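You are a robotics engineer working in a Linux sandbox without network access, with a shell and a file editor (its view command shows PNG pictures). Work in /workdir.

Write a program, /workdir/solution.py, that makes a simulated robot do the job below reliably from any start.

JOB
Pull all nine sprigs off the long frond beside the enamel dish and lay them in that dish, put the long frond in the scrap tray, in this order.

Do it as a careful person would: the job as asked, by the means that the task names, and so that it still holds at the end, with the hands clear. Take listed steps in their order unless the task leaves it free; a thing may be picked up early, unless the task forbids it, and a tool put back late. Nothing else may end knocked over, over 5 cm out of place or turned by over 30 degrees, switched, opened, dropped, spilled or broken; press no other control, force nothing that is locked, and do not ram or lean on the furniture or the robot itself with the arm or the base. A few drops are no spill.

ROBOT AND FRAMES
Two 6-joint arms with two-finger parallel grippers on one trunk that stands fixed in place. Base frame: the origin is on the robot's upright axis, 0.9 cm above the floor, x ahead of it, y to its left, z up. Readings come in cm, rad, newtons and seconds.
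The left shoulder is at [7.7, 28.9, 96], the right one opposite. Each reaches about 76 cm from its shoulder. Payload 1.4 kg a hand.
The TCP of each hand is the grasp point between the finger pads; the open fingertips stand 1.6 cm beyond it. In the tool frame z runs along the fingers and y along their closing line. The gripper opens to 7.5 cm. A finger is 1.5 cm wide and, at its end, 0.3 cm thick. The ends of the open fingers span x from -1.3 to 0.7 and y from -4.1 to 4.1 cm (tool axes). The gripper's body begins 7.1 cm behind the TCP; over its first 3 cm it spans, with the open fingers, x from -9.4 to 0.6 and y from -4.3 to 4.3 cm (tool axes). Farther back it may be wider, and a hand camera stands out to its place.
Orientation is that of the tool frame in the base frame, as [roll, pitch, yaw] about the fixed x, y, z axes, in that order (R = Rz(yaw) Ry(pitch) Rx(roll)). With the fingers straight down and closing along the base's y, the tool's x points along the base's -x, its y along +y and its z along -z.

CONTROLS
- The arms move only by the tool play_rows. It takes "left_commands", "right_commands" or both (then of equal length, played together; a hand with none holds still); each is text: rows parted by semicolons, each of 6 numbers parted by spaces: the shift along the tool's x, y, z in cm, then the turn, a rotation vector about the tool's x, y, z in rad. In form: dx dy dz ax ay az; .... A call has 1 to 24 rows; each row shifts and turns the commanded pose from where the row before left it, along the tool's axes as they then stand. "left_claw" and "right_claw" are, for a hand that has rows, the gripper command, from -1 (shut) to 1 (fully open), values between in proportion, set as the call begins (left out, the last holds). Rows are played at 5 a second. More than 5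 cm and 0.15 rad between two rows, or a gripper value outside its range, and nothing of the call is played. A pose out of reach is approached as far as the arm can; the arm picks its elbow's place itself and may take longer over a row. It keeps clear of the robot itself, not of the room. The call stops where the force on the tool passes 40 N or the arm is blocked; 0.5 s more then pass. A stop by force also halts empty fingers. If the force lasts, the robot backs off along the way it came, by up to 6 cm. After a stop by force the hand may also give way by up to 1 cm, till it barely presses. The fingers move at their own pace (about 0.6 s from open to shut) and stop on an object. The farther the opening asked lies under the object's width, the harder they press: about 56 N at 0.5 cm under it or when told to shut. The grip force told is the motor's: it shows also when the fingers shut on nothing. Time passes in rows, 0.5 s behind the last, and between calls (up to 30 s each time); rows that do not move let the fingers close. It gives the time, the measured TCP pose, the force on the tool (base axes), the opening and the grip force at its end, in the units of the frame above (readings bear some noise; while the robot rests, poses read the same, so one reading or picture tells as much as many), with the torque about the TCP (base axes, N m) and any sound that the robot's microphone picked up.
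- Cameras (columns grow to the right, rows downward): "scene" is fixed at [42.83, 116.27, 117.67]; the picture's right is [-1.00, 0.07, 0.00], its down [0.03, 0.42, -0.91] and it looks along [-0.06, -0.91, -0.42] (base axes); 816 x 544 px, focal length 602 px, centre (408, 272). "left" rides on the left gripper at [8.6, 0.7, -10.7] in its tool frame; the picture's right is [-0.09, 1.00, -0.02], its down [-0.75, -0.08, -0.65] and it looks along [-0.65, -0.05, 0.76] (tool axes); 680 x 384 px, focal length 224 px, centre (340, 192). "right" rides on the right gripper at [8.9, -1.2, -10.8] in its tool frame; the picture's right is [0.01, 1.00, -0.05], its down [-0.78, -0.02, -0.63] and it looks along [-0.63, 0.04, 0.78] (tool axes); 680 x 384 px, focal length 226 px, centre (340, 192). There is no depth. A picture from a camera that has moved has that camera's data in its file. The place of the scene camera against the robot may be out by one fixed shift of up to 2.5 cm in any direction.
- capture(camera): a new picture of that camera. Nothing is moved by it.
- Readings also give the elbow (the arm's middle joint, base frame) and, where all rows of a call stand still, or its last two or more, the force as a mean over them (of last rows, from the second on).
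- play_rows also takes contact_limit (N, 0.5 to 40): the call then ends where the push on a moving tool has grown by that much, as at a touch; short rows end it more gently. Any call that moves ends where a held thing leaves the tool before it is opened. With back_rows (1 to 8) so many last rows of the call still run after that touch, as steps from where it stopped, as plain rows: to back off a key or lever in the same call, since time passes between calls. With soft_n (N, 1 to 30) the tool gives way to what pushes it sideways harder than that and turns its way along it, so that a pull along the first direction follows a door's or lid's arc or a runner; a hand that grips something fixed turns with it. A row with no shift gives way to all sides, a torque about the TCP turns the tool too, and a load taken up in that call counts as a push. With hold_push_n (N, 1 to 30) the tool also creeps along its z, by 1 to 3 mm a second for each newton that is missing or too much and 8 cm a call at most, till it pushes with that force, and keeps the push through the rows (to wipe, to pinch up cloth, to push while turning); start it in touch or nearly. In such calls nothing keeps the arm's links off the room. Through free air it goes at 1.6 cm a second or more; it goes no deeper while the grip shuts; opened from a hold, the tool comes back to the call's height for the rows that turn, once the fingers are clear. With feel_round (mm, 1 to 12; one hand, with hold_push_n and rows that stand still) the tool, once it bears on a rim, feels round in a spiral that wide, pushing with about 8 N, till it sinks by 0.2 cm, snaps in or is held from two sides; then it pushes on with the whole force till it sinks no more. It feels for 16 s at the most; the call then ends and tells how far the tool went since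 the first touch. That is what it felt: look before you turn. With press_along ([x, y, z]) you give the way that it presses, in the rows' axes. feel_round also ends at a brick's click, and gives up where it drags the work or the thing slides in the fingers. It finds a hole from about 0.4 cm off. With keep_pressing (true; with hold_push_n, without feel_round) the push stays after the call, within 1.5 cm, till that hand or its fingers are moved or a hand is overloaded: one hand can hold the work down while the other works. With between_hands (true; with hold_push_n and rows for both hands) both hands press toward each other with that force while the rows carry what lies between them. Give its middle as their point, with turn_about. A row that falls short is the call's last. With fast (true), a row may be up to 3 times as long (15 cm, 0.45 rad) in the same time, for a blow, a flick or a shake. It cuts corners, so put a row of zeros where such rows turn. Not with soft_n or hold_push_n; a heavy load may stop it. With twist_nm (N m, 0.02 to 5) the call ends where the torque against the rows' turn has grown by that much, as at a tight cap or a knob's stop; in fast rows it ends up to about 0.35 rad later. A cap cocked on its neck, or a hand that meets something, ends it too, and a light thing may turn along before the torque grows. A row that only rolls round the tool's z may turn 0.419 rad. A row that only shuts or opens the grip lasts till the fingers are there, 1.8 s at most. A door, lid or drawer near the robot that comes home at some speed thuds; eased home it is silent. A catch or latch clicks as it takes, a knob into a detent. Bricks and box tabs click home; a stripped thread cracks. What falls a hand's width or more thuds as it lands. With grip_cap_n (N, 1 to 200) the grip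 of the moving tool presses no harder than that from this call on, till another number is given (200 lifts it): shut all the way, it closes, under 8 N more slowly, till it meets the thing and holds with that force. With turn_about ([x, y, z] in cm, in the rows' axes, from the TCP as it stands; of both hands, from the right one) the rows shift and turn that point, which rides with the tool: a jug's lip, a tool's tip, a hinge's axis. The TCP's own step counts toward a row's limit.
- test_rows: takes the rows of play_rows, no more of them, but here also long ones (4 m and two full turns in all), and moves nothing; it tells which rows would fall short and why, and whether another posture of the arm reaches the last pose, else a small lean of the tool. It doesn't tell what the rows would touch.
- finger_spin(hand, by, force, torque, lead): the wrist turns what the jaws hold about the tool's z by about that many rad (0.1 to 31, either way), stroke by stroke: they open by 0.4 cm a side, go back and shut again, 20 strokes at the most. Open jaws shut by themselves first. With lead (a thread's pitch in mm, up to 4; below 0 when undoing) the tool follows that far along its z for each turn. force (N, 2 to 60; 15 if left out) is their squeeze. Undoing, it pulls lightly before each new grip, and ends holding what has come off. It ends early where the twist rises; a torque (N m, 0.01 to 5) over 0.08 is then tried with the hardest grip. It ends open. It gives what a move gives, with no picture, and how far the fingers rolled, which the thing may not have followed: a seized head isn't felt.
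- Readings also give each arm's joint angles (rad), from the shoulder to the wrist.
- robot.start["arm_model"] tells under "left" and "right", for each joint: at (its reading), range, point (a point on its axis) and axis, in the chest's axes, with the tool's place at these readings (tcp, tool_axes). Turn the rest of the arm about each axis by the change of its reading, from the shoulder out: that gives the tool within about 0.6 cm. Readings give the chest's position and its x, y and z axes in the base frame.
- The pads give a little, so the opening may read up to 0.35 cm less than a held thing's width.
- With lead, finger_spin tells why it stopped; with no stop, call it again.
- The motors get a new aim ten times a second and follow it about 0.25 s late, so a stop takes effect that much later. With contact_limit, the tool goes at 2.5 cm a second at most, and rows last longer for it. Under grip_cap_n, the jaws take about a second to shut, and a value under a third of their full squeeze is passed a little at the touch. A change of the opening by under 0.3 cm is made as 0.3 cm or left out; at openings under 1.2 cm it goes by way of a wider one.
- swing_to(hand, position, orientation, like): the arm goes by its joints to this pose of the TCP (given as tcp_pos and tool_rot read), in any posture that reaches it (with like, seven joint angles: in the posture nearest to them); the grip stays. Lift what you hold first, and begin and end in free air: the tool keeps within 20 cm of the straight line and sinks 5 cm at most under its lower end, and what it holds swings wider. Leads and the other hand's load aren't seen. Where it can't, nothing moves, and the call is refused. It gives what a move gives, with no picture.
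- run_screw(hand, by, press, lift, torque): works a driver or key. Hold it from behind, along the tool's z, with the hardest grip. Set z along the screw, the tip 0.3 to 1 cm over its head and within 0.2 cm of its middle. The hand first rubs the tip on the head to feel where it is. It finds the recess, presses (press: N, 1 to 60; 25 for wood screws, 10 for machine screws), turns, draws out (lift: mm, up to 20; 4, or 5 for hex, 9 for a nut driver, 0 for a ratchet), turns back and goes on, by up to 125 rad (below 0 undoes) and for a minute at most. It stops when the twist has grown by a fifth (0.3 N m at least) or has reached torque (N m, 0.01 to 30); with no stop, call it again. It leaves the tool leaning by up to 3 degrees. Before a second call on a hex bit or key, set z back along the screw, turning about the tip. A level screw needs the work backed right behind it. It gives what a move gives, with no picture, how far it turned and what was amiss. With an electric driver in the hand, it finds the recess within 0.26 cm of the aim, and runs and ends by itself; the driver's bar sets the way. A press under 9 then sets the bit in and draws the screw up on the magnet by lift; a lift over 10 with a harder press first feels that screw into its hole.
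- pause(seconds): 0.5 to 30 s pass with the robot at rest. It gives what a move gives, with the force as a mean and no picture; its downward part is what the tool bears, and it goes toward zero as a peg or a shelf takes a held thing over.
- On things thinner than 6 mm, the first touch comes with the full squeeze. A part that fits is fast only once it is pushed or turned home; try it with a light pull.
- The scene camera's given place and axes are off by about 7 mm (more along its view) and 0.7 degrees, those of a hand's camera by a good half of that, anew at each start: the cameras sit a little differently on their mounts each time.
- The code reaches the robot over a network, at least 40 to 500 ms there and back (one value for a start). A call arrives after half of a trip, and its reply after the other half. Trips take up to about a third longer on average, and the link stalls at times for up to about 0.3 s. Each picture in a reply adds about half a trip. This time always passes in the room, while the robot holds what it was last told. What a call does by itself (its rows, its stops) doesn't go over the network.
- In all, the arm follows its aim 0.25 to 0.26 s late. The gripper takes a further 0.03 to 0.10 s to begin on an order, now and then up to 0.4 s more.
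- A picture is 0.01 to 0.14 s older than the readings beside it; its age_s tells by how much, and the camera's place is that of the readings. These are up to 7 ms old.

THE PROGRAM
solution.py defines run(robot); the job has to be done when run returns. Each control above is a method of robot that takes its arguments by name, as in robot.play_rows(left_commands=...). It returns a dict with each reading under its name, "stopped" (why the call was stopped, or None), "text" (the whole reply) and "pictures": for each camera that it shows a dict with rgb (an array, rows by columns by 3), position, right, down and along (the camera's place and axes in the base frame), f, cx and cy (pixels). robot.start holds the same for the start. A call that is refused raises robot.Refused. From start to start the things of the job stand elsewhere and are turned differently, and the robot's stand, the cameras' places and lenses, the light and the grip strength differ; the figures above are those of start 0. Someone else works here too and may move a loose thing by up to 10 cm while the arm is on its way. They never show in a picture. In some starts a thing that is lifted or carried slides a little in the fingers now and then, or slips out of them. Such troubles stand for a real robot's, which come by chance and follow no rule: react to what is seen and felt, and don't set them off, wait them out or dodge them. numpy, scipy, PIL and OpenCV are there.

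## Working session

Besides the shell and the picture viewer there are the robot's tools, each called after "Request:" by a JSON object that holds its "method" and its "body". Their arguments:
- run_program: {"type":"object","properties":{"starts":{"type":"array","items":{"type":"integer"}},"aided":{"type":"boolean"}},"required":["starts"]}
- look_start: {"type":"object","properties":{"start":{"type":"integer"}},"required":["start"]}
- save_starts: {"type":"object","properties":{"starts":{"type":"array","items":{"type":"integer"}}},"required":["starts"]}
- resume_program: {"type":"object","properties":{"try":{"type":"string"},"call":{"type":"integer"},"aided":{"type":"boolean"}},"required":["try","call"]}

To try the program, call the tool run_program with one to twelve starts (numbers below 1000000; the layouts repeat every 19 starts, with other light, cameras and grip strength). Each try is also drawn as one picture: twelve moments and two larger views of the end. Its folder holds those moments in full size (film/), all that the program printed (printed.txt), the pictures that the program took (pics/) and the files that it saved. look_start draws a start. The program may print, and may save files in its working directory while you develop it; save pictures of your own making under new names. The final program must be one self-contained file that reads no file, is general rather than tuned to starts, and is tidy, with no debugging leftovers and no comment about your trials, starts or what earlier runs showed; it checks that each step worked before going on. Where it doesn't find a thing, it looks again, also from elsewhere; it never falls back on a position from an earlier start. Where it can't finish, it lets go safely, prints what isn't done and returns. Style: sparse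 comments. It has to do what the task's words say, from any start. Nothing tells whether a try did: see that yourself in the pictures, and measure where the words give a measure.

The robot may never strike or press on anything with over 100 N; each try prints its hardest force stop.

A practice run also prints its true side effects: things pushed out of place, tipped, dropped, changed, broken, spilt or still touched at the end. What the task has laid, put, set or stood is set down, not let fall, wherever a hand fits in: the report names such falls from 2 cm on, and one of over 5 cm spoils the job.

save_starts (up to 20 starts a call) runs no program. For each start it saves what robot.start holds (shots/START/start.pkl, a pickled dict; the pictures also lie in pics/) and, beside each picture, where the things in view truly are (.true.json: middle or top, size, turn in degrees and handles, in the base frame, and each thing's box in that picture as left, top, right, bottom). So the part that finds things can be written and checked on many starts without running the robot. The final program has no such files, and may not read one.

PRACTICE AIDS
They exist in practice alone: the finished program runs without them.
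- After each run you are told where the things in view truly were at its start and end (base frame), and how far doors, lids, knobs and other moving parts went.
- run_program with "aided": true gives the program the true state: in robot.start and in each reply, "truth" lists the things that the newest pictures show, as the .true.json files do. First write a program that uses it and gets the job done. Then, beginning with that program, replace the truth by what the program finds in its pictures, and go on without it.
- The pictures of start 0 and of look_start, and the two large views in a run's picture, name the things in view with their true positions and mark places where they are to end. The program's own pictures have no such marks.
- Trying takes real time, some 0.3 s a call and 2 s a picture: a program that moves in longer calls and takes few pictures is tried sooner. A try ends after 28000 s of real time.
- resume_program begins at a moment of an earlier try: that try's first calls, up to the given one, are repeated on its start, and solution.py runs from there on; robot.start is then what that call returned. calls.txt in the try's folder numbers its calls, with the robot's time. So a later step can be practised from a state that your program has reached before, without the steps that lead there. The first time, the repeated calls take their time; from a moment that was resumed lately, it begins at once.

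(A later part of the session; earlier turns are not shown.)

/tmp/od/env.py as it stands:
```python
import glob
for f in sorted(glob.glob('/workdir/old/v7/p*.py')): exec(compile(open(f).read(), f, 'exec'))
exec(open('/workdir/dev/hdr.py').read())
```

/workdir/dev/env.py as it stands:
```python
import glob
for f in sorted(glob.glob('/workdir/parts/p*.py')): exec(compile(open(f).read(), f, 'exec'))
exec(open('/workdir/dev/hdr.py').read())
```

```bash
cd /workdir; cat parts/p1* parts/p2*
```

```text
"""Pull the sprigs off the frond, lay them in the enamel dish, put the stem in the scrap tray.

The right hand learns the frond's shape from several pictures and holds it by its butt just
over the dish. The left hand lines up on one sprig after another by its own camera, pulls it
off and lays it down; then it takes the bare stem over. Lengths are in cm, angles in rad.
"""
import contextlib
import itertools

import cv2
import numpy as np
from scipy import ndimage
from scipy.optimize import least_squares
from scipy.spatial.transform import Rotation

UP = np.array([0.0, 0.0, 1.0])
FINGERS_DOWN = np.diag([-1.0, 1.0, -1.0])
FULL_OPENING = 7.5
# Places in the tool frame.
FINGERTIP, FINGER_POINT = np.array([0.0, 0.0, 1.6]), np.array([0.7, 0.0, 1.6])
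PAD, CAMERA, MOTOR = np.array([-0.4, 0.0, -0.2]), np.array([8.8, 0.0, -10.8]), np.array([-10.0, 0.0, -16.0])


class Setback(Exception):
    """A step did not work out."""


# ---------------------------------------------------------------- geometry

def unit(v):
    v = np.asarray(v, float)
    return v / (np.linalg.norm(v, axis=-1, keepdims=True) + 1e-12)


def dot(a, b):
    return (a * b).sum(-1)


def wrap(angle):
    return (angle + np.pi) % (2 * np.pi) - np.pi


def heading(angle):
    return np.array([np.cos(angle), np.sin(angle), 0.0])


def rot(vector):
    return cv2.Rodrigues(np.array(vector, float))[0]


def rotvec(matrix):
    return Rotation.from_matrix(matrix).as_rotvec()


def lifted(xy, z=0.0):
    xy = np.asarray(xy, float)
    return np.concatenate([xy, np.full(xy.shape[:-1] + (1,), z)], -1)


def convex(xy):
    return cv2.convexHull(np.float32(xy))[:, 0].astype(float)


def plane_grid(x_range, y_range, per_cm, z=0.0):
    x, y = np.meshgrid(np.arange(*x_range, 1 / per_cm), np.arange(*y_range, 1 / per_cm))
    return np.dstack([x, y, np.full_like(x, z)])


def blur(image, sigma):
    return cv2.GaussianBlur(np.float32(image), (0, 0), sigma)


def disc(radius):
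    return cv2.getStructuringElement(cv2.MORPH_ELLIPSE, (2 * int(round(radius)) + 1,) * 2)


def softened(residuals, scale):
    return residuals / np.sqrt(1 + (residuals / scale) ** 2)


class Pose:
    def __init__(self, p=(0.0, 0.0, 0.0), R=np.eye(3)):
        self.p, self.R = np.array(p, float), np.array(R, float)

    @staticmethod
    def level(p, yaw):
        return Pose(p, rot(yaw * UP))

    def __call__(self, points):
        return np.asarray(points, float) @ self.R.T + self.p

    def __matmul__(self, other):
        return Pose(self(other.p), self.R @ other.R)

    @property
    def inverse(self):
        return Pose(-self.p @ self.R, self.R.T)

    @property
    def yaw(self):
        return np.arctan2(self.R[1, 0], self.R[0, 0])

    def shifted(self, by):
        return Pose(self.p + by, self.R)

    def turned(self, vector, about):
        turn = rot(vector)
        return Pose(about + turn @ (self.p - about), turn @ self.R)


def hand_at(spot, yaw, lean=0.0, side_lean=0.0, part=FINGERTIP):
    """Tool pose with a part of the hand at a spot and the camera looking toward yaw."""
    R = rot(yaw * UP) @ rot([side_lean, 0, 0]) @ rot([0, -lean, 0]) @ FINGERS_DOWN
    return Pose(spot - R @ part, R)


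def squared(tool):
    """The tool rolled about its pads so that both fingers are at one height."""
    across = tool.R[:, 1]
    return tool.turned(np.cross(across, unit(across * [1, 1, 0])), tool(PAD))


def finger_points(tool, opening):
    return tool(FINGER_POINT + np.outer([-0.5, 0.5], [0, opening, 0]))


def hovering(tool, z):
    return tool.shifted((z - tool(FINGER_POINT)[2]) * UP)


def hand_yaw(tool):
    return np.arctan2(-tool.R[1, 0] - tool.R[0, 1], tool.R[1, 1] - tool.R[0, 0])


def hand_path(start, goal, step, turn):
    """Poses along a straight line; the hand turns by way of facing ahead, as its wrist needs."""
    yaws = hand_yaw(start), hand_yaw(goal)
    first, last = (rot(-yaw * UP) @ pose.R for yaw, pose in zip(yaws, (start, goal)))
    tilt = rotvec(first.T @ last)
    angle = np.linalg.norm(first @ tilt + (yaws[1] - yaws[0]) * UP)
    count = int(np.ceil(max(np.linalg.norm(goal.p - start.p) / step, angle / turn, 1)))
    return [Pose(start.p + part * (goal.p - start.p), rot(yaw * UP) @ first @ rot(part * tilt))
            for part, yaw in zip(np.linspace(0, 1, count + 1), np.linspace(*yaws, count + 1))]


class HandShape:
    """Boxes in the tool frame round the fingers, body, wrist and camera."""

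    BEHIND_FINGERS = slice(2, None)

    def __init__(self, opening):
        half = opening / 2
        boxes = np.array([
            [-3.0, 0.7, half + 0.9, -1.2, 1.0], [-6.0, 0.7, min(half + 2.0, 4.8), -4.0, -1.2],
            [-8.5, 0.7, min(half + 3.0, 4.8), -7.1, -4.0], [-9.5, 0.7, 4.6, -10.2, -7.1],
            [-8.0, -0.8, 3.6, -15.0, -10.2], [-10.0, 1.2, 5.6, -28.0, -15.0],
            [7.0, 10.6, 2.6, -12.6, -9.0], [0.0, 7.0, 1.2, -12.5, -10.0]])
        self.low = np.c_[boxes[:, 0], -boxes[:, 2], boxes[:, 3]]
        self.high = np.c_[boxes[:, 1], boxes[:, 2], boxes[:, 4]]
        parts = np.array(list(itertools.product((0, 0.5, 1), repeat=3)))
        self.points = (self.low[:, None] + parts * (self.high - self.low)[:, None]).reshape(-1, 3)

    def distance(self, tool, points, boxes=slice(None)):
        local = tool.inverse(points)[:, None]
        outside = np.maximum(self.low[boxes] - local, local - self.high[boxes])
        inside = np.minimum(outside.max(-1), 0)
        return (np.linalg.norm(np.maximum(outside, 0), axis=-1) + inside).min()


class Chain:
    """Closed-form inverse kinematics of one arm."""

    LEAST_ELBOW = 0.70

    def __init__(self, start, side):
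        model = start["arm_model"][side]
        chest = Pose(start["chest position"], np.array(start["chest axes"]).T)
        limits = np.array(model["range"], float)
        free = limits[:, 1] > limits[:, 0]
        self.low, self.high = limits[free].T.copy()
        self.low[2] = self.LEAST_ELBOW
        points = chest(model["point"])[free]
        axes = (np.array(model["axis"], float) @ chest.R.T)[free]
        tool = chest @ Pose(model["tcp"], np.array(model["tool_axes"]).T)
        wrist = points[5] + axes[5] * dot(points[4] - points[5], axes[5])
        self.base = np.r_[points[0, :2], points[1, 2]]
        self.offset = np.linalg.norm(points[1] - self.base)
        self.links = np.linalg.norm(np.diff(np.vstack([points[1:4], wrist]), axis=0), axis=1)
        self.wrist = tool.inverse(wrist)
        _, _, pitch, _, sway = self.wrist_frame(tool.p, tool.R)
        self.signs = np.sign(dot(axes, np.array([UP, pitch, pitch, pitch, sway, -tool.R[:, 2]])))
        self.zero = 0.0
        self.zero = np.array(model["at"], float)[free] - self.joints(tool.p, tool.R)

    def wrist_frame(self, p, R):
        wrist = p + R @ self.wrist - self.base
        radial = unit(wrist * [1, 1, 0])
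        pitch = np.cross(UP, radial)
        link = unit(R[..., 2] - pitch * dot(R[..., 2], pitch)[..., None])
        return wrist, radial, pitch, link, np.cross(link, pitch)

    def joints(self, p, R):
        wrist, radial, pitch, link, sway = self.wrist_frame(p, R)
        upper, fore, last = self.links
        end = wrist - last * link
        out, up = dot(end, radial) - self.offset, end[..., 2]
        cosine = (out ** 2 + up ** 2 - upper ** 2 - fore ** 2) / (2 * upper * fore)
        elbow = np.arccos(np.clip(cosine, -1, 1)) - np.maximum(cosine - 1, 0)
        shoulder = np.arctan2(out, up) - np.arctan2(fore * np.sin(elbow), upper + fore * np.cos(elbow))
        return self.zero + self.signs * np.stack([
            np.arctan2(radial[..., 1], radial[..., 0]), shoulder, elbow,
            np.pi - np.arctan2(dot(link, radial), -link[..., 2]) - shoulder - elbow,
            np.arcsin(np.clip(dot(R[..., 2], pitch), -1, 1)),
            np.arctan2(-dot(sway, R[..., 1]), -dot(sway, R[..., 0]))], -1)

    def slack(self, p, R):
        """Angle left to the nearest joint limit or to the robot's chest; below zero the pose is out of reach."""
        q, camera, motor = self.joints(p, R), p + R @ CAMERA - self.base, p + R @ MOTOR - self.base
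        off_chest = np.minimum(np.maximum(camera[..., 0] - 12, camera[..., 2] + 8.5), motor[..., 0] - 12) / 12
        return np.minimum(np.minimum(q - self.low, self.high - q).min(-1), off_chest)

    def drawn_in(self, pose):
        """The pose itself, or the nearest one toward the shoulder that is within reach."""
        spots = pose.p + np.outer(np.arange(0, 16, 0.2), unit((self.base - pose.p) * [1, 1, 0]))
        return Pose(spots[(self.slack(spots, pose.R) > 0).argmax()], pose.R)

    def wrist_motor(self, p, R):
        """The end of the motor that sticks out from the wrist, away from the robot."""
        wrist, _, _, _, sway = self.wrist_frame(p, R)
        return self.base + wrist + 10 * sway

    def wrist_axes(self, tool):
        _, _, pitch, _, sway = self.wrist_frame(tool.p, tool.R)
        return np.array([pitch, sway, tool.R[:, 2]])


# ---------------------------------------------------------------- robot

MOST_ROWS = 24
MOST_PUSH = 8
SLACK_GRIP, SPRIG_GRIP, FIRST_STEM_GRIP, STEM_GRIP, UNCAPPED = 0.8, 1.35, 7, 45, 200
NARROWEST_SPRIG = 2.8


def stated_camera(picture):
    axes = np.array([picture[name] for name in ("right", "down", "along")], float).T
    return Pose(picture["position"], Rotation.from_matrix(axes).as_matrix())


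class View:
    """One picture with its camera, and colour measures balanced on the grey gripper."""

    def __init__(self, picture, camera, tool, opening, wrist_axes):
        self.picture, self.camera, self.tool = picture, camera, tool
        self.opening, self.wrist_axes = opening, wrist_axes
        self.f = float(picture["f"])
        self.centre = np.array([picture["cx"], picture["cy"]], float) - 0.5
        self.rgb = np.asarray(picture["rgb"])  #dbg
        logs = np.log(blur(picture["rgb"], 0.6) + 8)
        self.light = logs @ np.float32([0.4, 0.4, 0.2])
        body = plane_grid((-8.6, -7.4), (-2.5, 2.5), 4, 0.3).reshape(-1, 3)
        finger = plane_grid((-5.5, -3), (0.7, 1.5), 5, 0.6).reshape(-1, 3) + [0, opening / 2, 0]
        gripper = np.vstack([body, finger, finger * [1, -1, 1]])[None, :, ::-1]
        grey = np.nanmedian(self.sample(logs, tool(gripper))[0], 0)
        logs -= grey
        self.green = logs @ np.float32([-0.75, 1, -0.25])
        self.blue = logs @ np.float32([-0.6, -0.4, 1])
        self.leaf = np.clip((self.green - 0.08) / 0.26, 0, 1)
        ridge = cv2.morphologyEx(blur(self.green, 0.8), cv2.MORPH_TOPHAT, disc(9))
        self.stalk = np.clip((ridge - 0.04) / 0.08, 0, 1) * (cv2.dilate(self.green, disc(2)) < 0.29)
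        self.clutter = np.zeros(self.leaf.shape, bool)
        dull = (np.abs(blur(self.green, 1)) < 0.12) & (np.abs(blur(self.blue, 1)) < 0.13)
        self.light -= grey.mean()
        dull &= self.light < 0.45
        self.near_hand = self.hand_outline()
        self.hidden = cv2.morphologyEx(np.uint8(dull), cv2.MORPH_OPEN, disc(1)) & self.near_hand

    def hand_outline(self):
        mask = np.zeros(self.light.shape, np.uint8)
        half = self.opening / 2
        parts = [list(itertools.product((-9.5, 1.0), (-6, 6), (-11.5, -6.6)))]
        for side in (-1, 1):
            ends = itertools.product((-1.6, 1.1), (side * (half - 0.5), side * (half + 0.9)), (2.1,))
            roots = itertools.product((-9.5, 1.1), (side * (half - 0.5), side * (half + 4)), (-7.1,))
            parts.append(list(ends) + list(roots))
        for corners in parts:
            cv2.fillConvexPoly(mask, np.int32(convex(self.pixels(self.tool(corners)))), 1)
        return mask

    def count_as_hand(self, points, radius):
        for (column, row), depth in zip(self.pixels(points), self.camera.inverse(points)[:, 2]):
            if depth > 2:
                cv2.circle(self.near_hand, (int(column), int(row)), int(self.f * radius / depth), 1, cv2.FILLED)

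    def pixels(self, points):
        local = self.camera.inverse(points)
        return self.centre + self.f * local[..., :2] / np.maximum(local[..., 2:], 0.05)

    def rays(self, pixels):
        return unit(lifted((pixels - self.centre) / self.f, 1.0) @ self.camera.R.T)

    def sample(self, image, points):
        """The image at a grid of points in the room; nan outside the picture."""
        return cv2.remap(np.float32(image), np.float32(self.pixels(points)), None,
                         cv2.INTER_LINEAR, borderValue=(np.nan,) * 4)

    def unhidden(self, image, margin=1):
        return np.where(cv2.dilate(self.hidden, disc(margin)) > 0, np.nan, image)

    def uncluttered(self, image, margin=1):
        return np.where(self.clutter, np.nan, self.unhidden(image, margin))


class Arm:
    """Moves one arm in poses that allow for the measured skew of its wrist."""

    def __init__(self, robot, side):
        self.robot, self.side, self.other = robot, side, None
        self.chain = Chain(robot.start, side)
        self.skew = np.zeros(3)
        self.camera_shift = np.zeros(3)
        self.opening, self.last_full = FULL_OPENING, None
        self.pops = self.brushes = 0
        self.read(robot.start)
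        self.command = self.reading
        self.mount = self.reading.inverse @ stated_camera(robot.start["pictures"][side])

    def read(self, reply):
        angles = reply[self.side + "_tool_rot"]
        self.reading = Pose(reply[self.side + "_tcp_pos"], Rotation.from_euler("xyz", angles).as_matrix())
        if not self.empty:
            self.last_full = self.pose
        self.opening = float(reply[self.side + "_gripper_width"])
        self.squeeze = float(reply[self.side + "_gripper_force"])
        self.force = np.array(reply[self.side + "_contact_force"], float)
        self.pops += sum(line.count("pop") for line in reply["text"].splitlines() if line.startswith("heard:"))

    def skewed(self, pose, way=1):
        return pose.turned(way * self.skew @ self.chain.wrist_axes(pose), pose.p)

    @property
    def pose(self):
        return self.skewed(self.reading)

    @property
    def empty(self):
        return self.opening < 0.1

    @property
    def pushing(self):
        return np.linalg.norm(self.force) > MOST_PUSH

    @property
    def aim(self):
        return self.skewed(self.command)

    def slack(self, pose):
        pose = self.skewed(pose, -1)
        return float(self.chain.slack(pose.p, pose.R))

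    def bearing(self, spot):
        return np.arctan2(spot[1] - self.chain.base[1], spot[0] - self.chain.base[0])

    def play(self, rows, **options):
        text = "; ".join(" ".join(f"{value:.5f}" for value in row) for row in rows)
        reply = self.robot.play_rows(**{self.side + "_commands": text}, **options)
        self.read(reply)
        self.other.read(reply)
        for row in rows:
            self.command = self.command @ Pose(row[:3], rot(row[3:]))
        if "out of reach" in reply["text"] and not self.pushing:
            note("     SHORT", [line for line in reply["text"].splitlines() if "out of reach" in line][0][55:])  #dbg
            self.command = self.reading
        brushed = "leant on" in reply["text"]
        self.brushes += brushed
        if reply["stopped"]:
            note("     SHORT", reply["stopped"])  #dbg
            self.command, self.other.command = self.reading, self.other.reading
            raise Setback(reply["stopped"])
        if brushed:
            raise Setback(f"the {self.side} arm brushed against something")

    def move(self, pose, speed=16.0, via=()):
        path = [self.command]
        for goal in (*via, pose):
            for waypoint in hand_path(path[-1], self.skewed(goal, -1), speed / 5, min(0.13, 0.012 * speed))[1:]:
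                path += hand_path(path[-1], self.chain.drawn_in(waypoint), 4.5, 0.145)[1:]
        rows = [np.r_[(b.p - a.p) @ a.R, rotvec(a.R.T @ b.R)] for a, b in itertools.pairwise(path)]
        for first in range(0, len(rows), MOST_ROWS):
            self.play(rows[first:first + MOST_ROWS])
        if np.linalg.norm(self.reading.p - self.command.p) > 1.4: note("     SHORT", self.side, self.reading.p - self.command.p, self.slack(pose))  #dbg

    def shift(self, by, speed=6.0):
        self.move(self.aim.shifted(by), speed)

    def settle(self, pose, speed=6.0, within=0.12, tries=3):
        """Go to a pose and work off the lag that the joints' friction leaves."""
        if np.linalg.norm(pose.p - self.pose.p) > 1.5:
            self.move(pose.shifted(0.25 * UP * (pose.p[2] > self.pose.p[2] - 1)), speed)
        for attempt in range(tries):
            miss = pose.p - self.pose.p
            turn = np.linalg.norm(rotvec(self.aim.R.T @ pose.R))
            if self.pushing or (np.abs(miss).max() < within and turn < 0.015):
                break
            lead = np.clip(self.aim.p + miss * (0.8 if attempt > 1 else 1) - pose.p, -2, 2)
            self.move(pose.shifted(lead), speed)
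        if self.pushing:
            self.move(Pose(self.pose.p + unit(self.force), self.aim.R), speed)
            raise Setback(f"the {self.side} hand met something")

    def touch_down(self, deepest):
        """Sink in small steps till the hand stops following, then take the push off."""
        held_up = 0
        while self.command.p[2] > deepest - 1.2 and held_up < 2 and not self.pushing:
            before = self.reading.p[2]
            self.shift(-0.25 * UP)
            stuck = before - self.reading.p[2] < 0.07 and self.reading.p[2] - self.command.p[2] > 0.3
            held_up = held_up + 1 if stuck else 0
        self.shift((self.reading.p[2] - self.command.p[2] - 0.15) * UP)
        note("   touched", held_up == 2, self.reading.p[2] - deepest)  #dbg

    def park(self, height):
        pose = hand_at(lifted(self.chain.base[:2] * [1, 1.3] + [28, 0], height), 0)
        if np.linalg.norm(pose.p - self.pose.p) > 3:
            self.move(pose)

    def claw(self, width):
        return {self.side + "_claw": float(np.clip(2 * width / FULL_OPENING - 1, -1, 1))}

    def open(self, width):
        width = min(width, FULL_OPENING)
        for _ in range(3):
            if abs(self.opening - width) > 0.3:
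                self.play([np.zeros(6)], **self.claw(width))

    def grip(self, force):
        """Shut the jaws with that force; gives the opening once they have come to rest."""
        self.play([np.zeros(6)] * 4, grip_cap_n=force, **self.claw(0))
        for _ in range(3):
            before = self.opening
            self.play([np.zeros(6)] * 2)
            if abs(self.opening - before) < 0.12:
                break
        return self.opening

    def feel(self, **order):
        """The jaws' force after a row at rest. Jaws that sink into something soft may report having lost it."""
        with contextlib.suppress(Setback):
            self.play([np.zeros(6)], **order)
        return self.squeeze

    def pinch(self, width, force=SPRIG_GRIP):
        """Close on a sprig by the smallest steps till it pushes back, as a capped grip can overshoot."""
        for _ in range(14):
            if self.opening < NARROWEST_SPRIG:
                break
            if self.opening < width + 0.4 and np.median([self.feel() for _ in range(3)]) > force:
                return True
            self.feel(grip_cap_n=UNCAPPED, **self.claw(min(self.opening - 0.2, width - 0.1)))
        return False

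    def look(self):
        return self.view(self.robot.capture(camera=self.side)["pictures"][self.side])

    def calibrate(self, views):
        """Put the camera's mount right by the fingertips; gives the views anew."""
        shift = fingertip_shift(views)
        if shift is None or np.abs(self.camera_shift + shift).max() > 2:
            raise Setback(f"the {self.side} fingertips weren't made out")
        self.camera_shift = self.camera_shift + shift
        note("   camera shift", self.side, self.camera_shift)  #dbg
        return [self.view(view.picture) for view in views]

    def view(self, picture):
        self.reading = stated_camera(picture) @ self.mount.inverse
        tool = self.pose
        camera = tool @ self.mount.shifted(self.camera_shift)
        return View(picture, camera, tool, self.opening, self.chain.wrist_axes(tool))

    def viewpoint(self, spot, yaw, height, ahead=0.35):
        """A reachable pose whose camera, that high over a spot, sees it that far off the tool's z."""
        bearing = self.bearing(spot)
        yaw = bearing + np.clip(wrap(yaw - bearing), -1.8, 1.8)
        for lean in np.arange(-0.15, 1.0, 0.05):
            R = rot(lean * heading(bearing - np.pi / 2)) @ rot(yaw * UP) @ FINGERS_DOWN
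            ray = R @ [-np.sin(ahead), 0, np.cos(ahead)]
            pose = Pose(spot + ray * height / ray[2] - R @ CAMERA, R)
            if self.slack(pose) > 0.06:
                return pose
        return None

    def look_at(self, spot, yaw, height, ahead=0.35):
        pose = self.viewpoint(np.asarray(spot, float), yaw, height, ahead)
        if pose is not None:
            self.move(pose)
        return self.look()
```

```bash
cd /workdir; ls runs | tail -20; W=170 bash dev/g.sh 060_141 100 160; echo; cat dev/t64.py; cat dev/g.sh
```

```text
046_start150
047_start148
048_start142
049_start142
050_start148
051_start142
052_start148
053_start148
054_start142
055_start148
056_start148
057_start148
058_start148
059_start148
060_start141
060_start142
060_start143
060_start147
060_start148
060_start150

exec(open('/workdir/dev/env.py').read())
import os
for run in sys.argv[1:]:
    L=load2(run);print(run)
    for l in open(run+'/notes.txt'):
        if 'PULL' not in l: continue
        p=l.split('PULL')[1].split();c=int(l.split()[0][1:])
        g=max(i for i in range(1,c) if 'left_tcp_pos' not in L[i])+1
        e=next(i for i in range(c+1,len(L)) if L[i]['call'][1].get('left_claw',-2)>-2 and 'grip_cap_n' not in L[i]['call'][1])
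        G=[]
        for r in L[g:e]:
            if 'left_tcp_pos' not in r: continue
            pop='heard: pop' in r['text']
            if not G or pop or abs(G[-1][0]-r['left_gripper_width'])>.07: G.append([r['left_gripper_width'],[],pop])
            G[-1][1].append(r['left_gripper_force'])
        top=max(np.median(f) for w,f,_ in G if len(f)>1)
        if top>float(os.environ.get('F',0)) or G[-1][0]<3.2: print(c,' s'+p[0],p[1],p[2],*['P'*q+f"{w}/{np.median(f):.1f}"+'*'*(len(f)==1) for w,f,q in G if w>3.2 or max(f)>.5])
#!/bin/bash
# notes between two calls
awk -v a=$2 -v b=$3 '{n=substr($1,2)+0} n>=a&&n<=b' runs/$1/notes.txt | sed 's/  */ /g; s/ [0-9]*s\]/]/; s/truetilt/T/' | cut -c1-${W:-150}awk: fatal: cannot open file `runs/060_141/notes.txt' for reading: No such file or directory
```

```bash
cd /workdir; cat parts/p5*; cat dev/env.py
```

```text
# ---------------------------------------------------------------- planning

# Heights over the bench: of a held frond, and of fingertips that cross the dish's rim or stay inside it.
CARRY_HEIGHT, CROSSING_HEIGHT, HOVER_HEIGHT = 4.6, 4.3, 3.5
FINGER_THICKNESS, RELEASE, APPROACH_HEIGHT = 0.55, 1.6, 3.6


class Grasp:
    """A tool pose in the frame of the thing that it takes."""

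    def __init__(self, tool, width, opening, cost):
        self.tool, self.width, self.opening, self.cost = tool, width, opening, cost
        self.tips = tool(FINGERTIP)

    def resembles(self, other):
        return np.linalg.norm(self.tips - other.tips) < 2 and np.abs(self.tool.R[:, 0] - other.tool.R[:, 0]).max() < 0.12


def edge_grasps(points, outward, others, leans, side_leans, backs):
    """Ways to pinch a sprig where both pads meet its outline squarely, with the fingers clear of other points.

    backs are the distances by which the hand may keep short of the sprig's widest place. A hand that
    faces outward reaches deeper, since the sprig would tip out under the fingers' sloping edges.
    """
    edge, along = polygon_points(convex(points[:, :2])), np.arange(-4, 4, 0.1)
    ways, costs = [], []
    for yaw in np.radians(np.arange(-180, 180, 5)):
        frame = Pose.level(points.mean(0) * [1, 1, 0], yaw)
        own, outline, near = map(frame.inverse, (points, edge, others))
        cuts = np.abs(outline[:, 0] - along[:, None]) < 0.3
        chords = np.where(cuts, outline[:, 1], -9).max(1) - np.where(cuts, outline[:, 1], 9).min(1)
        sides, width = (own[:, 1].min(), own[:, 1].max()), np.ptp(own[:, 1])
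        heights = [own[np.abs(own[:, 1] - side) < 0.3, 2].mean() for side in sides]
        spot = np.array([along[chords > chords.max() - 0.15].mean(), np.mean(sides), np.mean(heights)])
        ways.append((frame @ Pose(spot), near - lifted(spot[:2]), width, heights[1] - heights[0]))
        costs.append(8 * (width - chords.max()) + 0.3 * width)
    costs = ndimage.uniform_filter1d(costs, 5, mode="wrap")
    grasps = []
    for i, lean, side_lean, back in itertools.product(np.flatnonzero(costs < costs.min() + 2.5), leans, side_leans, backs):
        frame, near, width, step = ways[i]
        ahead, aside, up = (near + [back, 0, 0]).T
        front = 1.25 + np.maximum(0.4 * up, 0.1 + 1.3 * lean) + 0.6 * np.maximum(-aside * side_lean, 0)
        abreast = (-ahead < 1.25 + min(0.4, 1.6 * lean) * up) & (ahead < front)
        beside = np.abs(aside[abreast]).min(initial=9) - width / 2
        gap = min((FULL_OPENING - width) / 2, 0.6 * (beside - FINGER_THICKNESS), 1.2)
        if gap > 0.45:
            uneven = abs(step - width * side_lean)
            deeper = np.array([0.35, 0, -0.45 - uneven / 3]) * (frame.R[:, 0] @ outward > 0)
            tool = hand_at(frame(deeper - [back, 0, 0]), frame.yaw, lean, side_lean, PAD)
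            awkward = lean + 4 * lean ** 3 + 15 * side_lean ** 2 + 8 * back ** 2 + 1.5 * uneven ** 2
            grasps.append(Grasp(tool, width, width + 2 * gap, costs[i] + 4 * (1.2 - gap) ** 2 + awkward))
    least = min((grasp.cost for grasp in grasps), default=0)
    return [Grasp(grasp.tool, grasp.width, grasp.opening, 1.5 * (grasp.cost - least)) for grasp in grasps]


def stem_grasp(along, yaw, lean, side_lean, below, cost):
    """A grasp across the stem whose lowest finger corner comes that far below the stem."""
    tool = hand_at([along, 0, STEM_RADIUS], yaw, lean, side_lean)
    lowest = tool([[x, 0, FINGERTIP[2]] for x in (-1.3, 0.7)])[:, 2].min()
    down = unit(np.cross([1, 0, 0], tool.R[:, 1]))
    return Grasp(tool.shifted(-(lowest + below) * down / down[2]), 2 * STEM_RADIUS, 2.4, cost)


def butt_grasps():
    """Holds on a lying frond that keep the hand and its camera as far from the sprigs as they can."""
    return [stem_grasp(along, -np.pi, lean, side_lean, 0, lean + 2 * abs(side_lean) + 20 * side_lean ** 2 + 0.3 * along)
            for along in (2.1, 3.0) for lean in np.arange(-0.55, 0.61, 0.05)
            for side_lean in np.arange(-0.28, 0.29, 0.04)]


def air_grasps(places, leans):
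    return [stem_grasp(along, -np.pi, lean, side_lean, 0.8, 0.3 * i + 0.5 * j + 2 * abs(side_lean))
            for i, along in enumerate(places) for j, lean in enumerate(leans) for side_lean in (0, 0.2, 0.4)]


def middle_grasps():
    return [stem_grasp(STEM_LENGTH / 2 + off, yaw, lean, side_lean, 0, 0.2 * abs(off) - lean + 3 * abs(side_lean))
            for off, yaw, lean, side_lean
            in itertools.product((0, -4, 4, 8), (0, -np.pi), (0, 0.15, 0.3), (0, -0.13, 0.13, -0.26, 0.26))]


def upright(hold):
    """A hold about the stem's middle, with the hand facing along x and not leaning aside."""
    R = rot(np.pi * (hold.R[1, 1] < 0) * UP) @ rot([-np.arctan(hold.R[2, 1] / hold.R[1, 1]), 0, 0])
    return Pose(-R @ STEM_MIDDLE, R) @ hold


def backdrop(tool, z):
    """Spots at a height that the camera sees behind what the hand comes down on."""
    spots = tool(PAD) + plane_grid((-2, 2.1), (-2, 2.1), 0.5).reshape(-1, 3)
    rays = spots - (tool(CAMERA) + np.outer([0, APPROACH_HEIGHT], UP))[:, None]
    return (spots + rays * (z - spots[:, 2:]) / np.minimum(rays[..., 2:], -1)).reshape(-1, 3)


def carry_height(hold):
    """Height for a held frond at which the hand's body, too, stays well off the bench."""
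    return max(CARRY_HEIGHT, 2.5 - hold(HandShape(0).points)[:, 2].min())


class Site:
    """The dish and the tray on a free strip of bench, which has tall things along its far side."""

    def __init__(self):
        self.dish, self.tray = Dish(), Tray()
        self.strip = self.near_end = None

    def is_clear(self, tool, opening):
        shape = HandShape(opening)
        along, aside, up = self.strip.inverse(tool(shape.points)).T
        behind = (along > -25) & (aside < -np.interp(up, (4, 9), (14, 11))) & (up < 16)
        rims = np.vstack([vessel.pose(vessel.edge) for vessel in (self.dish, self.tray)])
        return up.min() > 0.3 and not behind.any() and shape.distance(tool, rims) > 0.4

    def wrist_room(self, arm, p, R):
        """How far the wrist's motor keeps from the tall things, with a wider berth once it has brushed one."""
        _, aside, up = self.strip.inverse(arm.chain.wrist_motor(p, R)).T
        return np.maximum(aside + 10.5, up - 19) - min(arm.brushes, 3)

    def plan_meeting(self, holder, in_hand, seat, grasps, outline, pull):
        """Where one arm should hold the frond for the other: (cost, frond's pose, grasp), or None.

        A sprig, which is to go by pull, comes over a free part of the dish if it can; the stem over bare bench.
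        """
        hold, now, dish, taker = in_hand.inverse, holder.pose @ in_hand, self.dish, holder.other
        corners = lifted(convex(outline[:, :2]))
        for_sprig = pull is not None
        local = plane_grid((-39, 2), (-9, 12.1), 1 / 1.5, carry_height(hold)).reshape(-1, 3)
        exposure = np.interp(dish.edge_distance(local), (-5, 0, 4, 25), (0, 5, 5.5, 9) if for_sprig else (3, 1.2, 0, 0))

        def stations(grasp):
            return [grasp.tool, squared(grasp.tool).shifted(pull)] if for_sprig else [grasp.tool]

        def crowding(grasp):
            holding, taking = HandShape(2 * STEM_RADIUS), HandShape(grasp.opening)
            apart = min(min(taking.distance(tool, seat(holding.points)), holding.distance(seat, tool(taking.points)))
                        for tool in stations(grasp) + [grasp.tool.shifted(up * UP) for up in (4, 7)])
            over = min(taking.distance(tool, outline[::4], taking.BEHIND_FINGERS) for tool in stations(grasp))
            tight = 1.5 * max(3 - apart, 0) ** 2 + max(2.5 - over, 0) ** 2 + 10 * max(1.3 - min(apart, over), 0)
            return grasp.cost + tight if min(apart, over) > 0.4 else np.inf

        best = (np.inf, None, None)
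        for least, grasp in sorted(((crowding(grasp), grasp) for grasp in grasps), key=lambda item: item[0]):
            hands = [(tool, grasp.opening) for tool in stations(grasp)] + [(hold, 1.0)]
            shut = [(tool, grasp.width - 0.5) for tool in stations(grasp)]
            fingers = np.vstack([finger_points(tool, opening) for tool, opening in shut + hands])
            behind = backdrop(grasp.tool, SPRIG_HEIGHT - CARRY_HEIGHT)
            options = []
            for yaw in self.strip.yaw + np.radians(np.arange(-54, 55, 6)) if least < best[0] else ():
                R = rot(yaw * UP)
                butts = dish.pose(local) - R @ (grasp.tips * [1, 1, 0])
                tips = dish.pose.inverse(butts[:, None] + fingers @ R.T)
                at_rim = np.abs(dish.edge_distance(tips)) < 2.2
                at_rim[:, -1] |= dish.edge_distance(tips[:, -1]) < 0
                rise = np.where(at_rim, CROSSING_HEIGHT - tips[..., 2], 0).max(1, initial=0)
                butts += np.outer(rise, UP)
                slack = np.minimum(holder.chain.slack(butts + R @ hold.p, R @ hold.R),
                                   taker.chain.slack(butts + R @ grasp.tool.p, R @ grasp.tool.R))
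                berth = self.wrist_room(holder, butts + R @ hold.p, R @ hold.R)
                farthest = self.strip.inverse(butts[:, None] + corners @ R.T)[..., 1].min(1)
                astray = self.strip.inverse(butts + R @ [STEM_LENGTH / 3, 0, 0])[:, 1]
                room, tip_room = (dish.room(dish.pose.inverse(butts + R @ spot)) for spot in (grasp.tips, STEM_ENDS[1]))
                clutter = np.clip(1.5 - dish.room(dish.pose.inverse(butts[:, None] + behind @ R.T)) / 2, 0, 1).mean(1)
                cost = (least + exposure + 1.5 * rise + np.maximum(4 - room, 0) + 12 * clutter
                        + 0.7 * (not for_sprig) * np.maximum(3 - tip_room, 0)
                        + 0.03 * astray ** 2 + 1.5 * np.maximum(astray - 8, 0) + 10 * np.maximum(-berth, 0)
                        + 8 * np.maximum(0.3 - slack, 0) + 0.02 * np.linalg.norm(butts - now.p, axis=1)
                        + np.where((slack > 0.12) & (farthest > -13), 0, np.inf))
                options += [(cost[i], Pose(butts[i], R)) for i in np.argsort(cost)[:8] if cost[i] < best[0]]
            for cost, pose in sorted(options, key=lambda option: option[0]):
                if all(self.is_clear(pose @ tool, opening) for tool, opening in hands):
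                    best = (cost, pose, grasp)
                    break
        return best if best[1] else None

    def plan_laying(self, arm, grasp, hull):
        """Tool pose in the dish's frame for a held sprig: on free floor, filling the dish from its far end."""
        dish, centre, edge = self.dish, lifted(hull.mean(0)), polygon_points(hull, 1.0)
        hold = squared(grasp.tool).shifted(-centre)
        leaves = np.vstack([edge, (edge[::3] + centre) / 2]) - centre
        fingers = np.vstack([finger_points(hold, grasp.width + more) for more in (0, RELEASE)])
        spots = plane_grid((-10.2, 10.3), (-6, 6.1), 1 / 0.6).reshape(-1, 3)
        outward = heading(arm.bearing(dish.pose.p) - dish.pose.yaw - np.pi / 2)
        options = []
        for yaw in np.radians(np.arange(0, 360, 10)):
            points, tips = (spots[:, None] + part @ rot(yaw * UP).T for part in (leaves, fingers))
            inside = (dish.edge_distance(points).max(1) < -1.8) & (dish.edge_distance(tips).max(1) < -1.5)
            overlap = np.clip(1 - dish.room(points) / 0.5, 0, 1).mean(1)
            treading = np.clip(1.4 - dish.room(tips).min(1) / 0.6, 0, 1)
            packing = -spots[:, 0] - 0.5 * points[..., 0].min(1) - 0.25 * np.abs(spots[:, 1])
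            for tilt in (0, 0.1, 0.2):
                R = rot(tilt * outward) @ rot(yaw * UP)
                height = np.maximum(np.minimum(6 * overlap, 1.5) - (leaves @ R[2]).min(),
                                    1.2 * treading - (fingers @ R[2]).min())
                places = spots + R @ hold.p + np.outer(dish.floor + height, UP)
                slack = arm.chain.slack(dish.pose(places), dish.pose.R @ R @ hold.R)
                cost = packing + 120 * overlap + 6 * treading + 12 * tilt + np.where(inside & (slack > 0.1), 0, np.inf)
                options += [(cost[i], Pose(places[i], R @ hold.R))
                            for i in np.argsort(cost)[:20] if cost[i] < np.inf]
        tools = (tool for _, tool in sorted(options, key=lambda option: option[0]))
        return next((tool for tool in tools if self.is_clear(dish.pose @ tool, grasp.width + 1)), None)

    def plan_rest(self, arm, hold, spots):
        """Pose for a held frond over the strip: behind some spots, or as far back as can be reached."""
        along = self.strip.inverse(spots)[:, 0].min()
        for back, yaw in itertools.product(range(26, -24, -2), (0, -0.15, -0.3, -0.45)):
            pose = self.strip @ Pose.level([along - back, 1, carry_height(hold)], yaw) @ Pose([-14, 0, 0])
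            if arm.slack(pose @ hold) > 0.08:
                return pose
        raise Setback("the frond can't be drawn back from the dish")

    def plan_scrapping(self, arm, hold):
        """Tool pose in the tray's frame that lays a stem, held in that way, along the tray's middle."""
        # From a hand that leans aside, the stem slides down the lower finger.
        for roll in sorted(np.arange(-0.7, 0.71, 0.1), key=lambda roll: abs(abs(roll) - 0.3)):
            tool = Pose((self.tray.floor + STEM_RADIUS) * UP, rot([roll, 0, 0])) @ upright(hold)
            tool = tool.shifted(max(self.tray.floor + 0.3 - tool(FINGERTIP)[2], 0) * UP)
            if arm.slack(self.tray.pose @ tool) > 0.12 and self.is_clear(self.tray.pose @ tool, 1.0):
                return tool
        return None

    def resting_pose(self, pose):
        """How a bare stem comes to lie there on the bench, the dish and the tray."""
        along = np.linspace(-STEM_LENGTH / 2, STEM_LENGTH / 2, 67)
        middle = Pose.level(lifted(pose(STEM_MIDDLE)[:2], self.strip.p[2]), pose.yaw)
        support = np.zeros(len(along))
        for vessel, filling in ((self.dish, 1.5), (self.tray, 0)):
            distance = vessel.edge_distance((vessel.pose.inverse @ middle)(np.outer(along, [1, 0, 0])))
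            support += np.where(distance < -0.7, vessel.floor + filling, vessel.height * (distance < 0))
        height, slope = min(((support - slope * along).max(), slope) for slope in np.linspace(-0.25, 0.25, 51))
        return middle @ Pose(height * UP, rot([0, -slope, 0])) @ Pose([-STEM_LENGTH / 2, 0, 0])

    def stray_leaves(self, view, centre, radius):
        """Leaves of a single sprig that lies near a spot, outside the dish or on its rim; or None."""
        per_cm = 5
        grid = centre + plane_grid(*[(-radius - 10, radius + 10)] * 2, per_cm, SPRIG_HEIGHT / 2)
        along, aside, _ = np.moveaxis(self.strip.inverse(grid), -1, 0)
        leafy = np.nan_to_num(view.sample(view.unhidden(view.leaf), grid)) > 0.55
        leafy &= along > self.near_end + 4
        outside = np.float32(leafy & (self.dish.edge_distance(self.dish.pose.inverse(grid)) > 0)) / per_cm ** 2
        close, wide = (cv2.filter2D(outside, -1, disc(reach * per_cm)) for reach in (3, 10))
        likely = (close > 1) & (wide < 60) & (np.linalg.norm(grid - centre, axis=-1) < radius)
        likely &= (-11.5 < aside) & (aside < 20) & (unit(view.camera.p - grid)[..., 2] > 0.5)
        note("   strays?", close.max(), wide.max(), likely.any())  #dbg
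        if not likely.any():
            return None
        spot, points = grid[likely][blur(outside, 1.5 * per_cm)[likely].argmax()], grid[leafy]
        for reach in (3, 3.3, 3.6):
            leaves = points[np.linalg.norm(points - spot, axis=1) < reach]
            spot = leaves.mean(0)
        return leaves
import glob
for f in sorted(glob.glob('/workdir/parts/p*.py')): exec(compile(open(f).read(), f, 'exec'))
exec(open('/workdir/dev/hdr.py').read())
```

```bash
cd /workdir; W=170 bash dev/g.sh 060_start141 90 160; F=0 python3 dev/t64.py runs/060_start141 runs/060_start143 | cut -c1-220; sed -n 112,150p runs/060_start141/calls.txt | cut -c1-200
```

```text
[91] LAY [9.81 2.26 0.57] -41.94 -0.97
[98] release [0.07 0.26 0.16] 4.0
[102] == pluck
[104] sight 0.94 x [ 0.33 0.41 -0.39] [ 0.1 -1.2 -0.2] ERR [-0.51 -2.26 -0.46] yaw -2.3 T 2 tilt [ 1.2 -0. ]
[104] plan 7 0.31
[104] MEET left [7] cost 0.0 at [-9. 0. 3.84] 91.74 tips [32.11 3.02 -0.76] -115.0 [-0.25 0. ] w 4.95 6.5
[112] sight 0.86 x [-0.38 -1.01 0.11] [ 0.1 -0.5 0. ] ERR [-0.2 -1.6 -0.16] yaw -2.3 T 1 tilt [0.9 0.2]
[112] line_up 3.6 [ 1.31 -0.13 0.36] [ 0.2 -0.1 -0.1]
[116] sight 0.84 x [-0.07 0.08 0.03] [-0.2 -0.1 0. ] ERR [-0.28 -1.67 -0.12] yaw -2.3 T 1 tilt [ 1. -0.]
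[116] line_up 0.0 [-0.04 0.04 0.11] [0.2 0. 0. ]
[117] HEARD play_rows heard: pop, thud
[149] PULL 7 -115 5.0 2.51 2.51 0 1
[150] SETBACK no sprig came away in the fingers
[152] == pluck
[156] sight 0.94 x [ 0.54 0.9 -0.16] [0.2 0.2 0.1] ERR [-0.63 -2.29 -0.43] yaw -3.2 T 0 tilt [-0.2 0.3]
[156] plan 6 0.61
[156] MEET left [6] cost 0.0 at [-1.5 1.5 3.81] 103.74 tips [31.76 -3.11 -0.79] -70.0 [-0.25 0. ] w 4.64 6.0
runs/060_start141
86  s8 175 4.4 4.26/0.5 4.0/2.0 P4.0/1.9
149  s7 -115 5.0 P4.91/0.2 4.62/0.1 4.32/0.1 4.0/0.1 3.71/0.0 3.41/0.1
190  s6 -70 4.6 4.51/0.1 4.22/0.9 3.96/2.4 P3.96/2.7
238  s5 -110 4.7 4.58/0.0 4.29/0.7 4.03/1.9 P4.03/2.3
287  s4 -70 5.3 5.2/0.1 4.91/0.5 4.64/1.6 P4.65/0.2 4.32/0.1 4.0/0.1 3.71/0.0 3.41/0.1
397  s3 -110 4.9 4.78/0.0 4.51/0.8 4.25/2.3 P4.25/2.1
443  s2 115 5.0 4.95/0.0 4.67/0.6 4.39/1.7 P4.39/1.3
510  s1 -99 5.2 P5.1/0.1 4.8/0.1 4.5/0.1 4.2/0.1 3.9/0.1 3.6/0.1 3.3/0.1
548  s0 115 5.0 4.88/0.0 4.59/0.6 4.32/1.9 P4.32/1.8
runs/060_start143
85  s8 175 4.7 4.59/0.1 4.32/0.9 4.06/2.2 P4.06/2.2
129  s7 -115 4.9 4.85/0.5 4.55/0.9 4.32/2.2 P4.29/1.8
176  s6 -65 4.7 4.59/0.0 4.32/0.8 4.06/2.4 P4.06/2.2
221  s5 -110 4.6 4.55/0.2 4.26/0.6 4.03/2.3 P3.99/2.0
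300  s4 -70 5.2 5.12/0.1
368  s4 -70 5.2 5.12/0.1
404  s3 -110 4.9 4.79/0.0 P4.52/0.6 4.26/2.1
447  s4 -70 5.2 5.05/0.6 4.79/0.9 4.52/2.0 P4.52/1.9
492  s2 -69 5.1 5.02/0.4 4.72/1.4 4.49/2.8 P4.46/2.4
575  s1 -105 5.2 5.12/0.1 4.82/0.5 4.52/1.4 P4.52/1.4
656  s0 105 5.2 5.12/0.1
725  s0 105 5.2 5.12/0.1
112 179.4 s capture
113 181.5 s play_rows
114 182.9 s play_rows
115 183.9 s play_rows
116 184.1 s capture
117 186.3 s play_rows
118 187.2 s play_rows
119 188.2 s play_rows
120 189.2 s play_rows
121 190.7 s play_rows
122 191.6 s play_rows
123 192.6 s play_rows
124 193.5 s play_rows
125 194.5 s play_rows
126 195.5 s play_rows
127 196.4 s play_rows
128 197.4 s play_rows
129 198.9 s play_rows
130 199.9 s play_rows
131 200.8 s play_rows
132 201.8 s play_rows
133 203.3 s play_rows
134 204.2 s play_rows
135 205.2 s play_rows
136 206.2 s play_rows
137 207.2 s play_rows
138 208.2 s play_rows
139 209.1 s play_rows
140 210.1 s play_rows
141 211.1 s play_rows
142 212.1 s play_rows
143 213.0 s play_rows
144 214.0 s play_rows
145 215.0 s play_rows
146 215.9 s play_rows
147 216.9 s play_rows
148 217.9 s play_rows
149 218.9 s play_rows
150 220.1 s play_rows
```

```bash
cd /workdir; W=170 bash dev/g.sh 060_start141 460 512; cat dev/see.py; cat dev/t60.py; python3 dev/see.py runs/060_start141 116 476
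```

```text
[461] == pluck
[463] sight 0.93 x [ 0.4 0.77 -0.13] [ 0.1 -0.8 -0.5] ERR [-0.77 -2.35 -0.49] yaw -3.1 T 1 tilt [ 0.3 -0.4]
[463] plan 1 14.28
[463] MEET left [1] cost 3.83 at [-22.5 1.5 4.06] 91.74 tips [ 8.45 3.16 -0.74] -98.92 [-0.24 -0.15] w 5.19 7.5
[468] sight 0.93 x [-0.2 -1.87 0.12] [ 0.7 -0.4 -0.2] ERR [ 0.49 -1.52 0.21] yaw -2.3 T 1 tilt [0.6 1.2]
[468] line_up 3.6 [ 1.66 -0.16 -0.54] [ 0.2 -1.1 -0.1]
[471] sight 0.95 x [ 0.3 -0.3 -0.06] [-0.3 0.1 0.2] ERR [ 0.72 -1.2 0.14] yaw -2.0 T 1 tilt [0.6 1. ]
[471] line_up 3.6 [ 0.18 -0.15 -0.1 ] [-0.3 0.1 0.1]
[477] sight 0.94 x [-0.01 0.09 -0.03] [-0.1 -0.2 0.2] ERR [ 0.58 -1.21 0.16] yaw -1.9 T 1 tilt [0.8 0.9]
[477] line_up 0.0 [-0.06 0.14 0.04] [ 0.1 -0. 0.1]
[478] HEARD play_rows heard: pop
[510] PULL 1 -99 5.2 2.7 2.7 0 1
[511] SETBACK no sprig came away in the fingers
[512] == pluck
exec(open('/workdir/dev/env.py').read())
L,F,S,views=load_sights(sys.argv[1]);ims=[]
for c in sys.argv[2:]:
    if c=='m':
        grid,green,leafy=F.debug
        im=np.where(leafy[...,None],cv2.applyColorMap(np.uint8(grid[...,2]/2.4*255),cv2.COLORMAP_JET),u8(green,-.1,.6))
        for h in F.hulls: cv2.polylines(im,[np.int32((h-grid[0,0,:2])*14)],True,(255,255,255))
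        ims.append(cv2.resize(im[::-1],(1360,748)));continue
    c=int(c)
    if c in S:
        for v in views(S[c]): ims.append(overlay(v,F,Pose(*S[c]['out']),S[c]['sprigs']))
    else: ims.append(cv2.resize(list(with_pics('',c,L[c])['pictures'].values())[0]['rgb'][...,::-1],(1360,768)))
    cv2.putText(ims[-1],str(c),(10,40),0,1.2,(255,0,255),2)
sheet([i if c=='m' or 'm' in sys.argv else i[:600] for i in ims],min(2,len(ims)),scale=.58 if len(ims)>1 else .9)
exec(open('/workdir/dev/env.py').read())
import re
out=[]
for run in sys.argv[1:]:
    L,F,S,views=load_sights(run)
    for l in open(run+'/notes.txt'):
        if 'PULL' not in l: continue
        p=l.split('PULL')[1].split();c=int(l.split()[0][1:]);s=int(p[0])
        k=max(i for i in S if i<c);tool=Pose(*S[k]['views'][0][2]);pose=Pose(*S[k]['out'])
        pts=tool.inverse(pose(F.leaves[s]));o=''
        for side in (-1,1):
            q=pts[side*pts[:,1]>(side*pts[:,1]).max()-0.35]
            d=(q[:,0]-(0.7-1.3*(1.6-q[:,2])))/1.64
            o+=f" | x{q[:,0].min():+.1f}..{q[:,0].max():+.1f} z{q[:,2].mean():+.1f} slope{d.mean():+.1f}/{d.max():+.1f}"
        out.append(f"s{s} {p[1]:>4} {'XX' if p[5]=='0' or float(p[4])<3.2 else '  '} {run[14:]:>3} {p[3]}"+o)
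print(*sorted(out),sep='\n')Traceback (most recent call last):
  File "/workdir/dev/see.py", line 12, in <module>
    else: ims.append(cv2.resize(list(with_pics('',c,L[c])['pictures'].values())[0]['rgb'][...,::-1],(1360,768)))
                                ~~~~~~~~~~~~~~~~~~~~~~~~~~~~~~~~~~~~~~~~~~~~~~~^^^
IndexError: list index out of range
```

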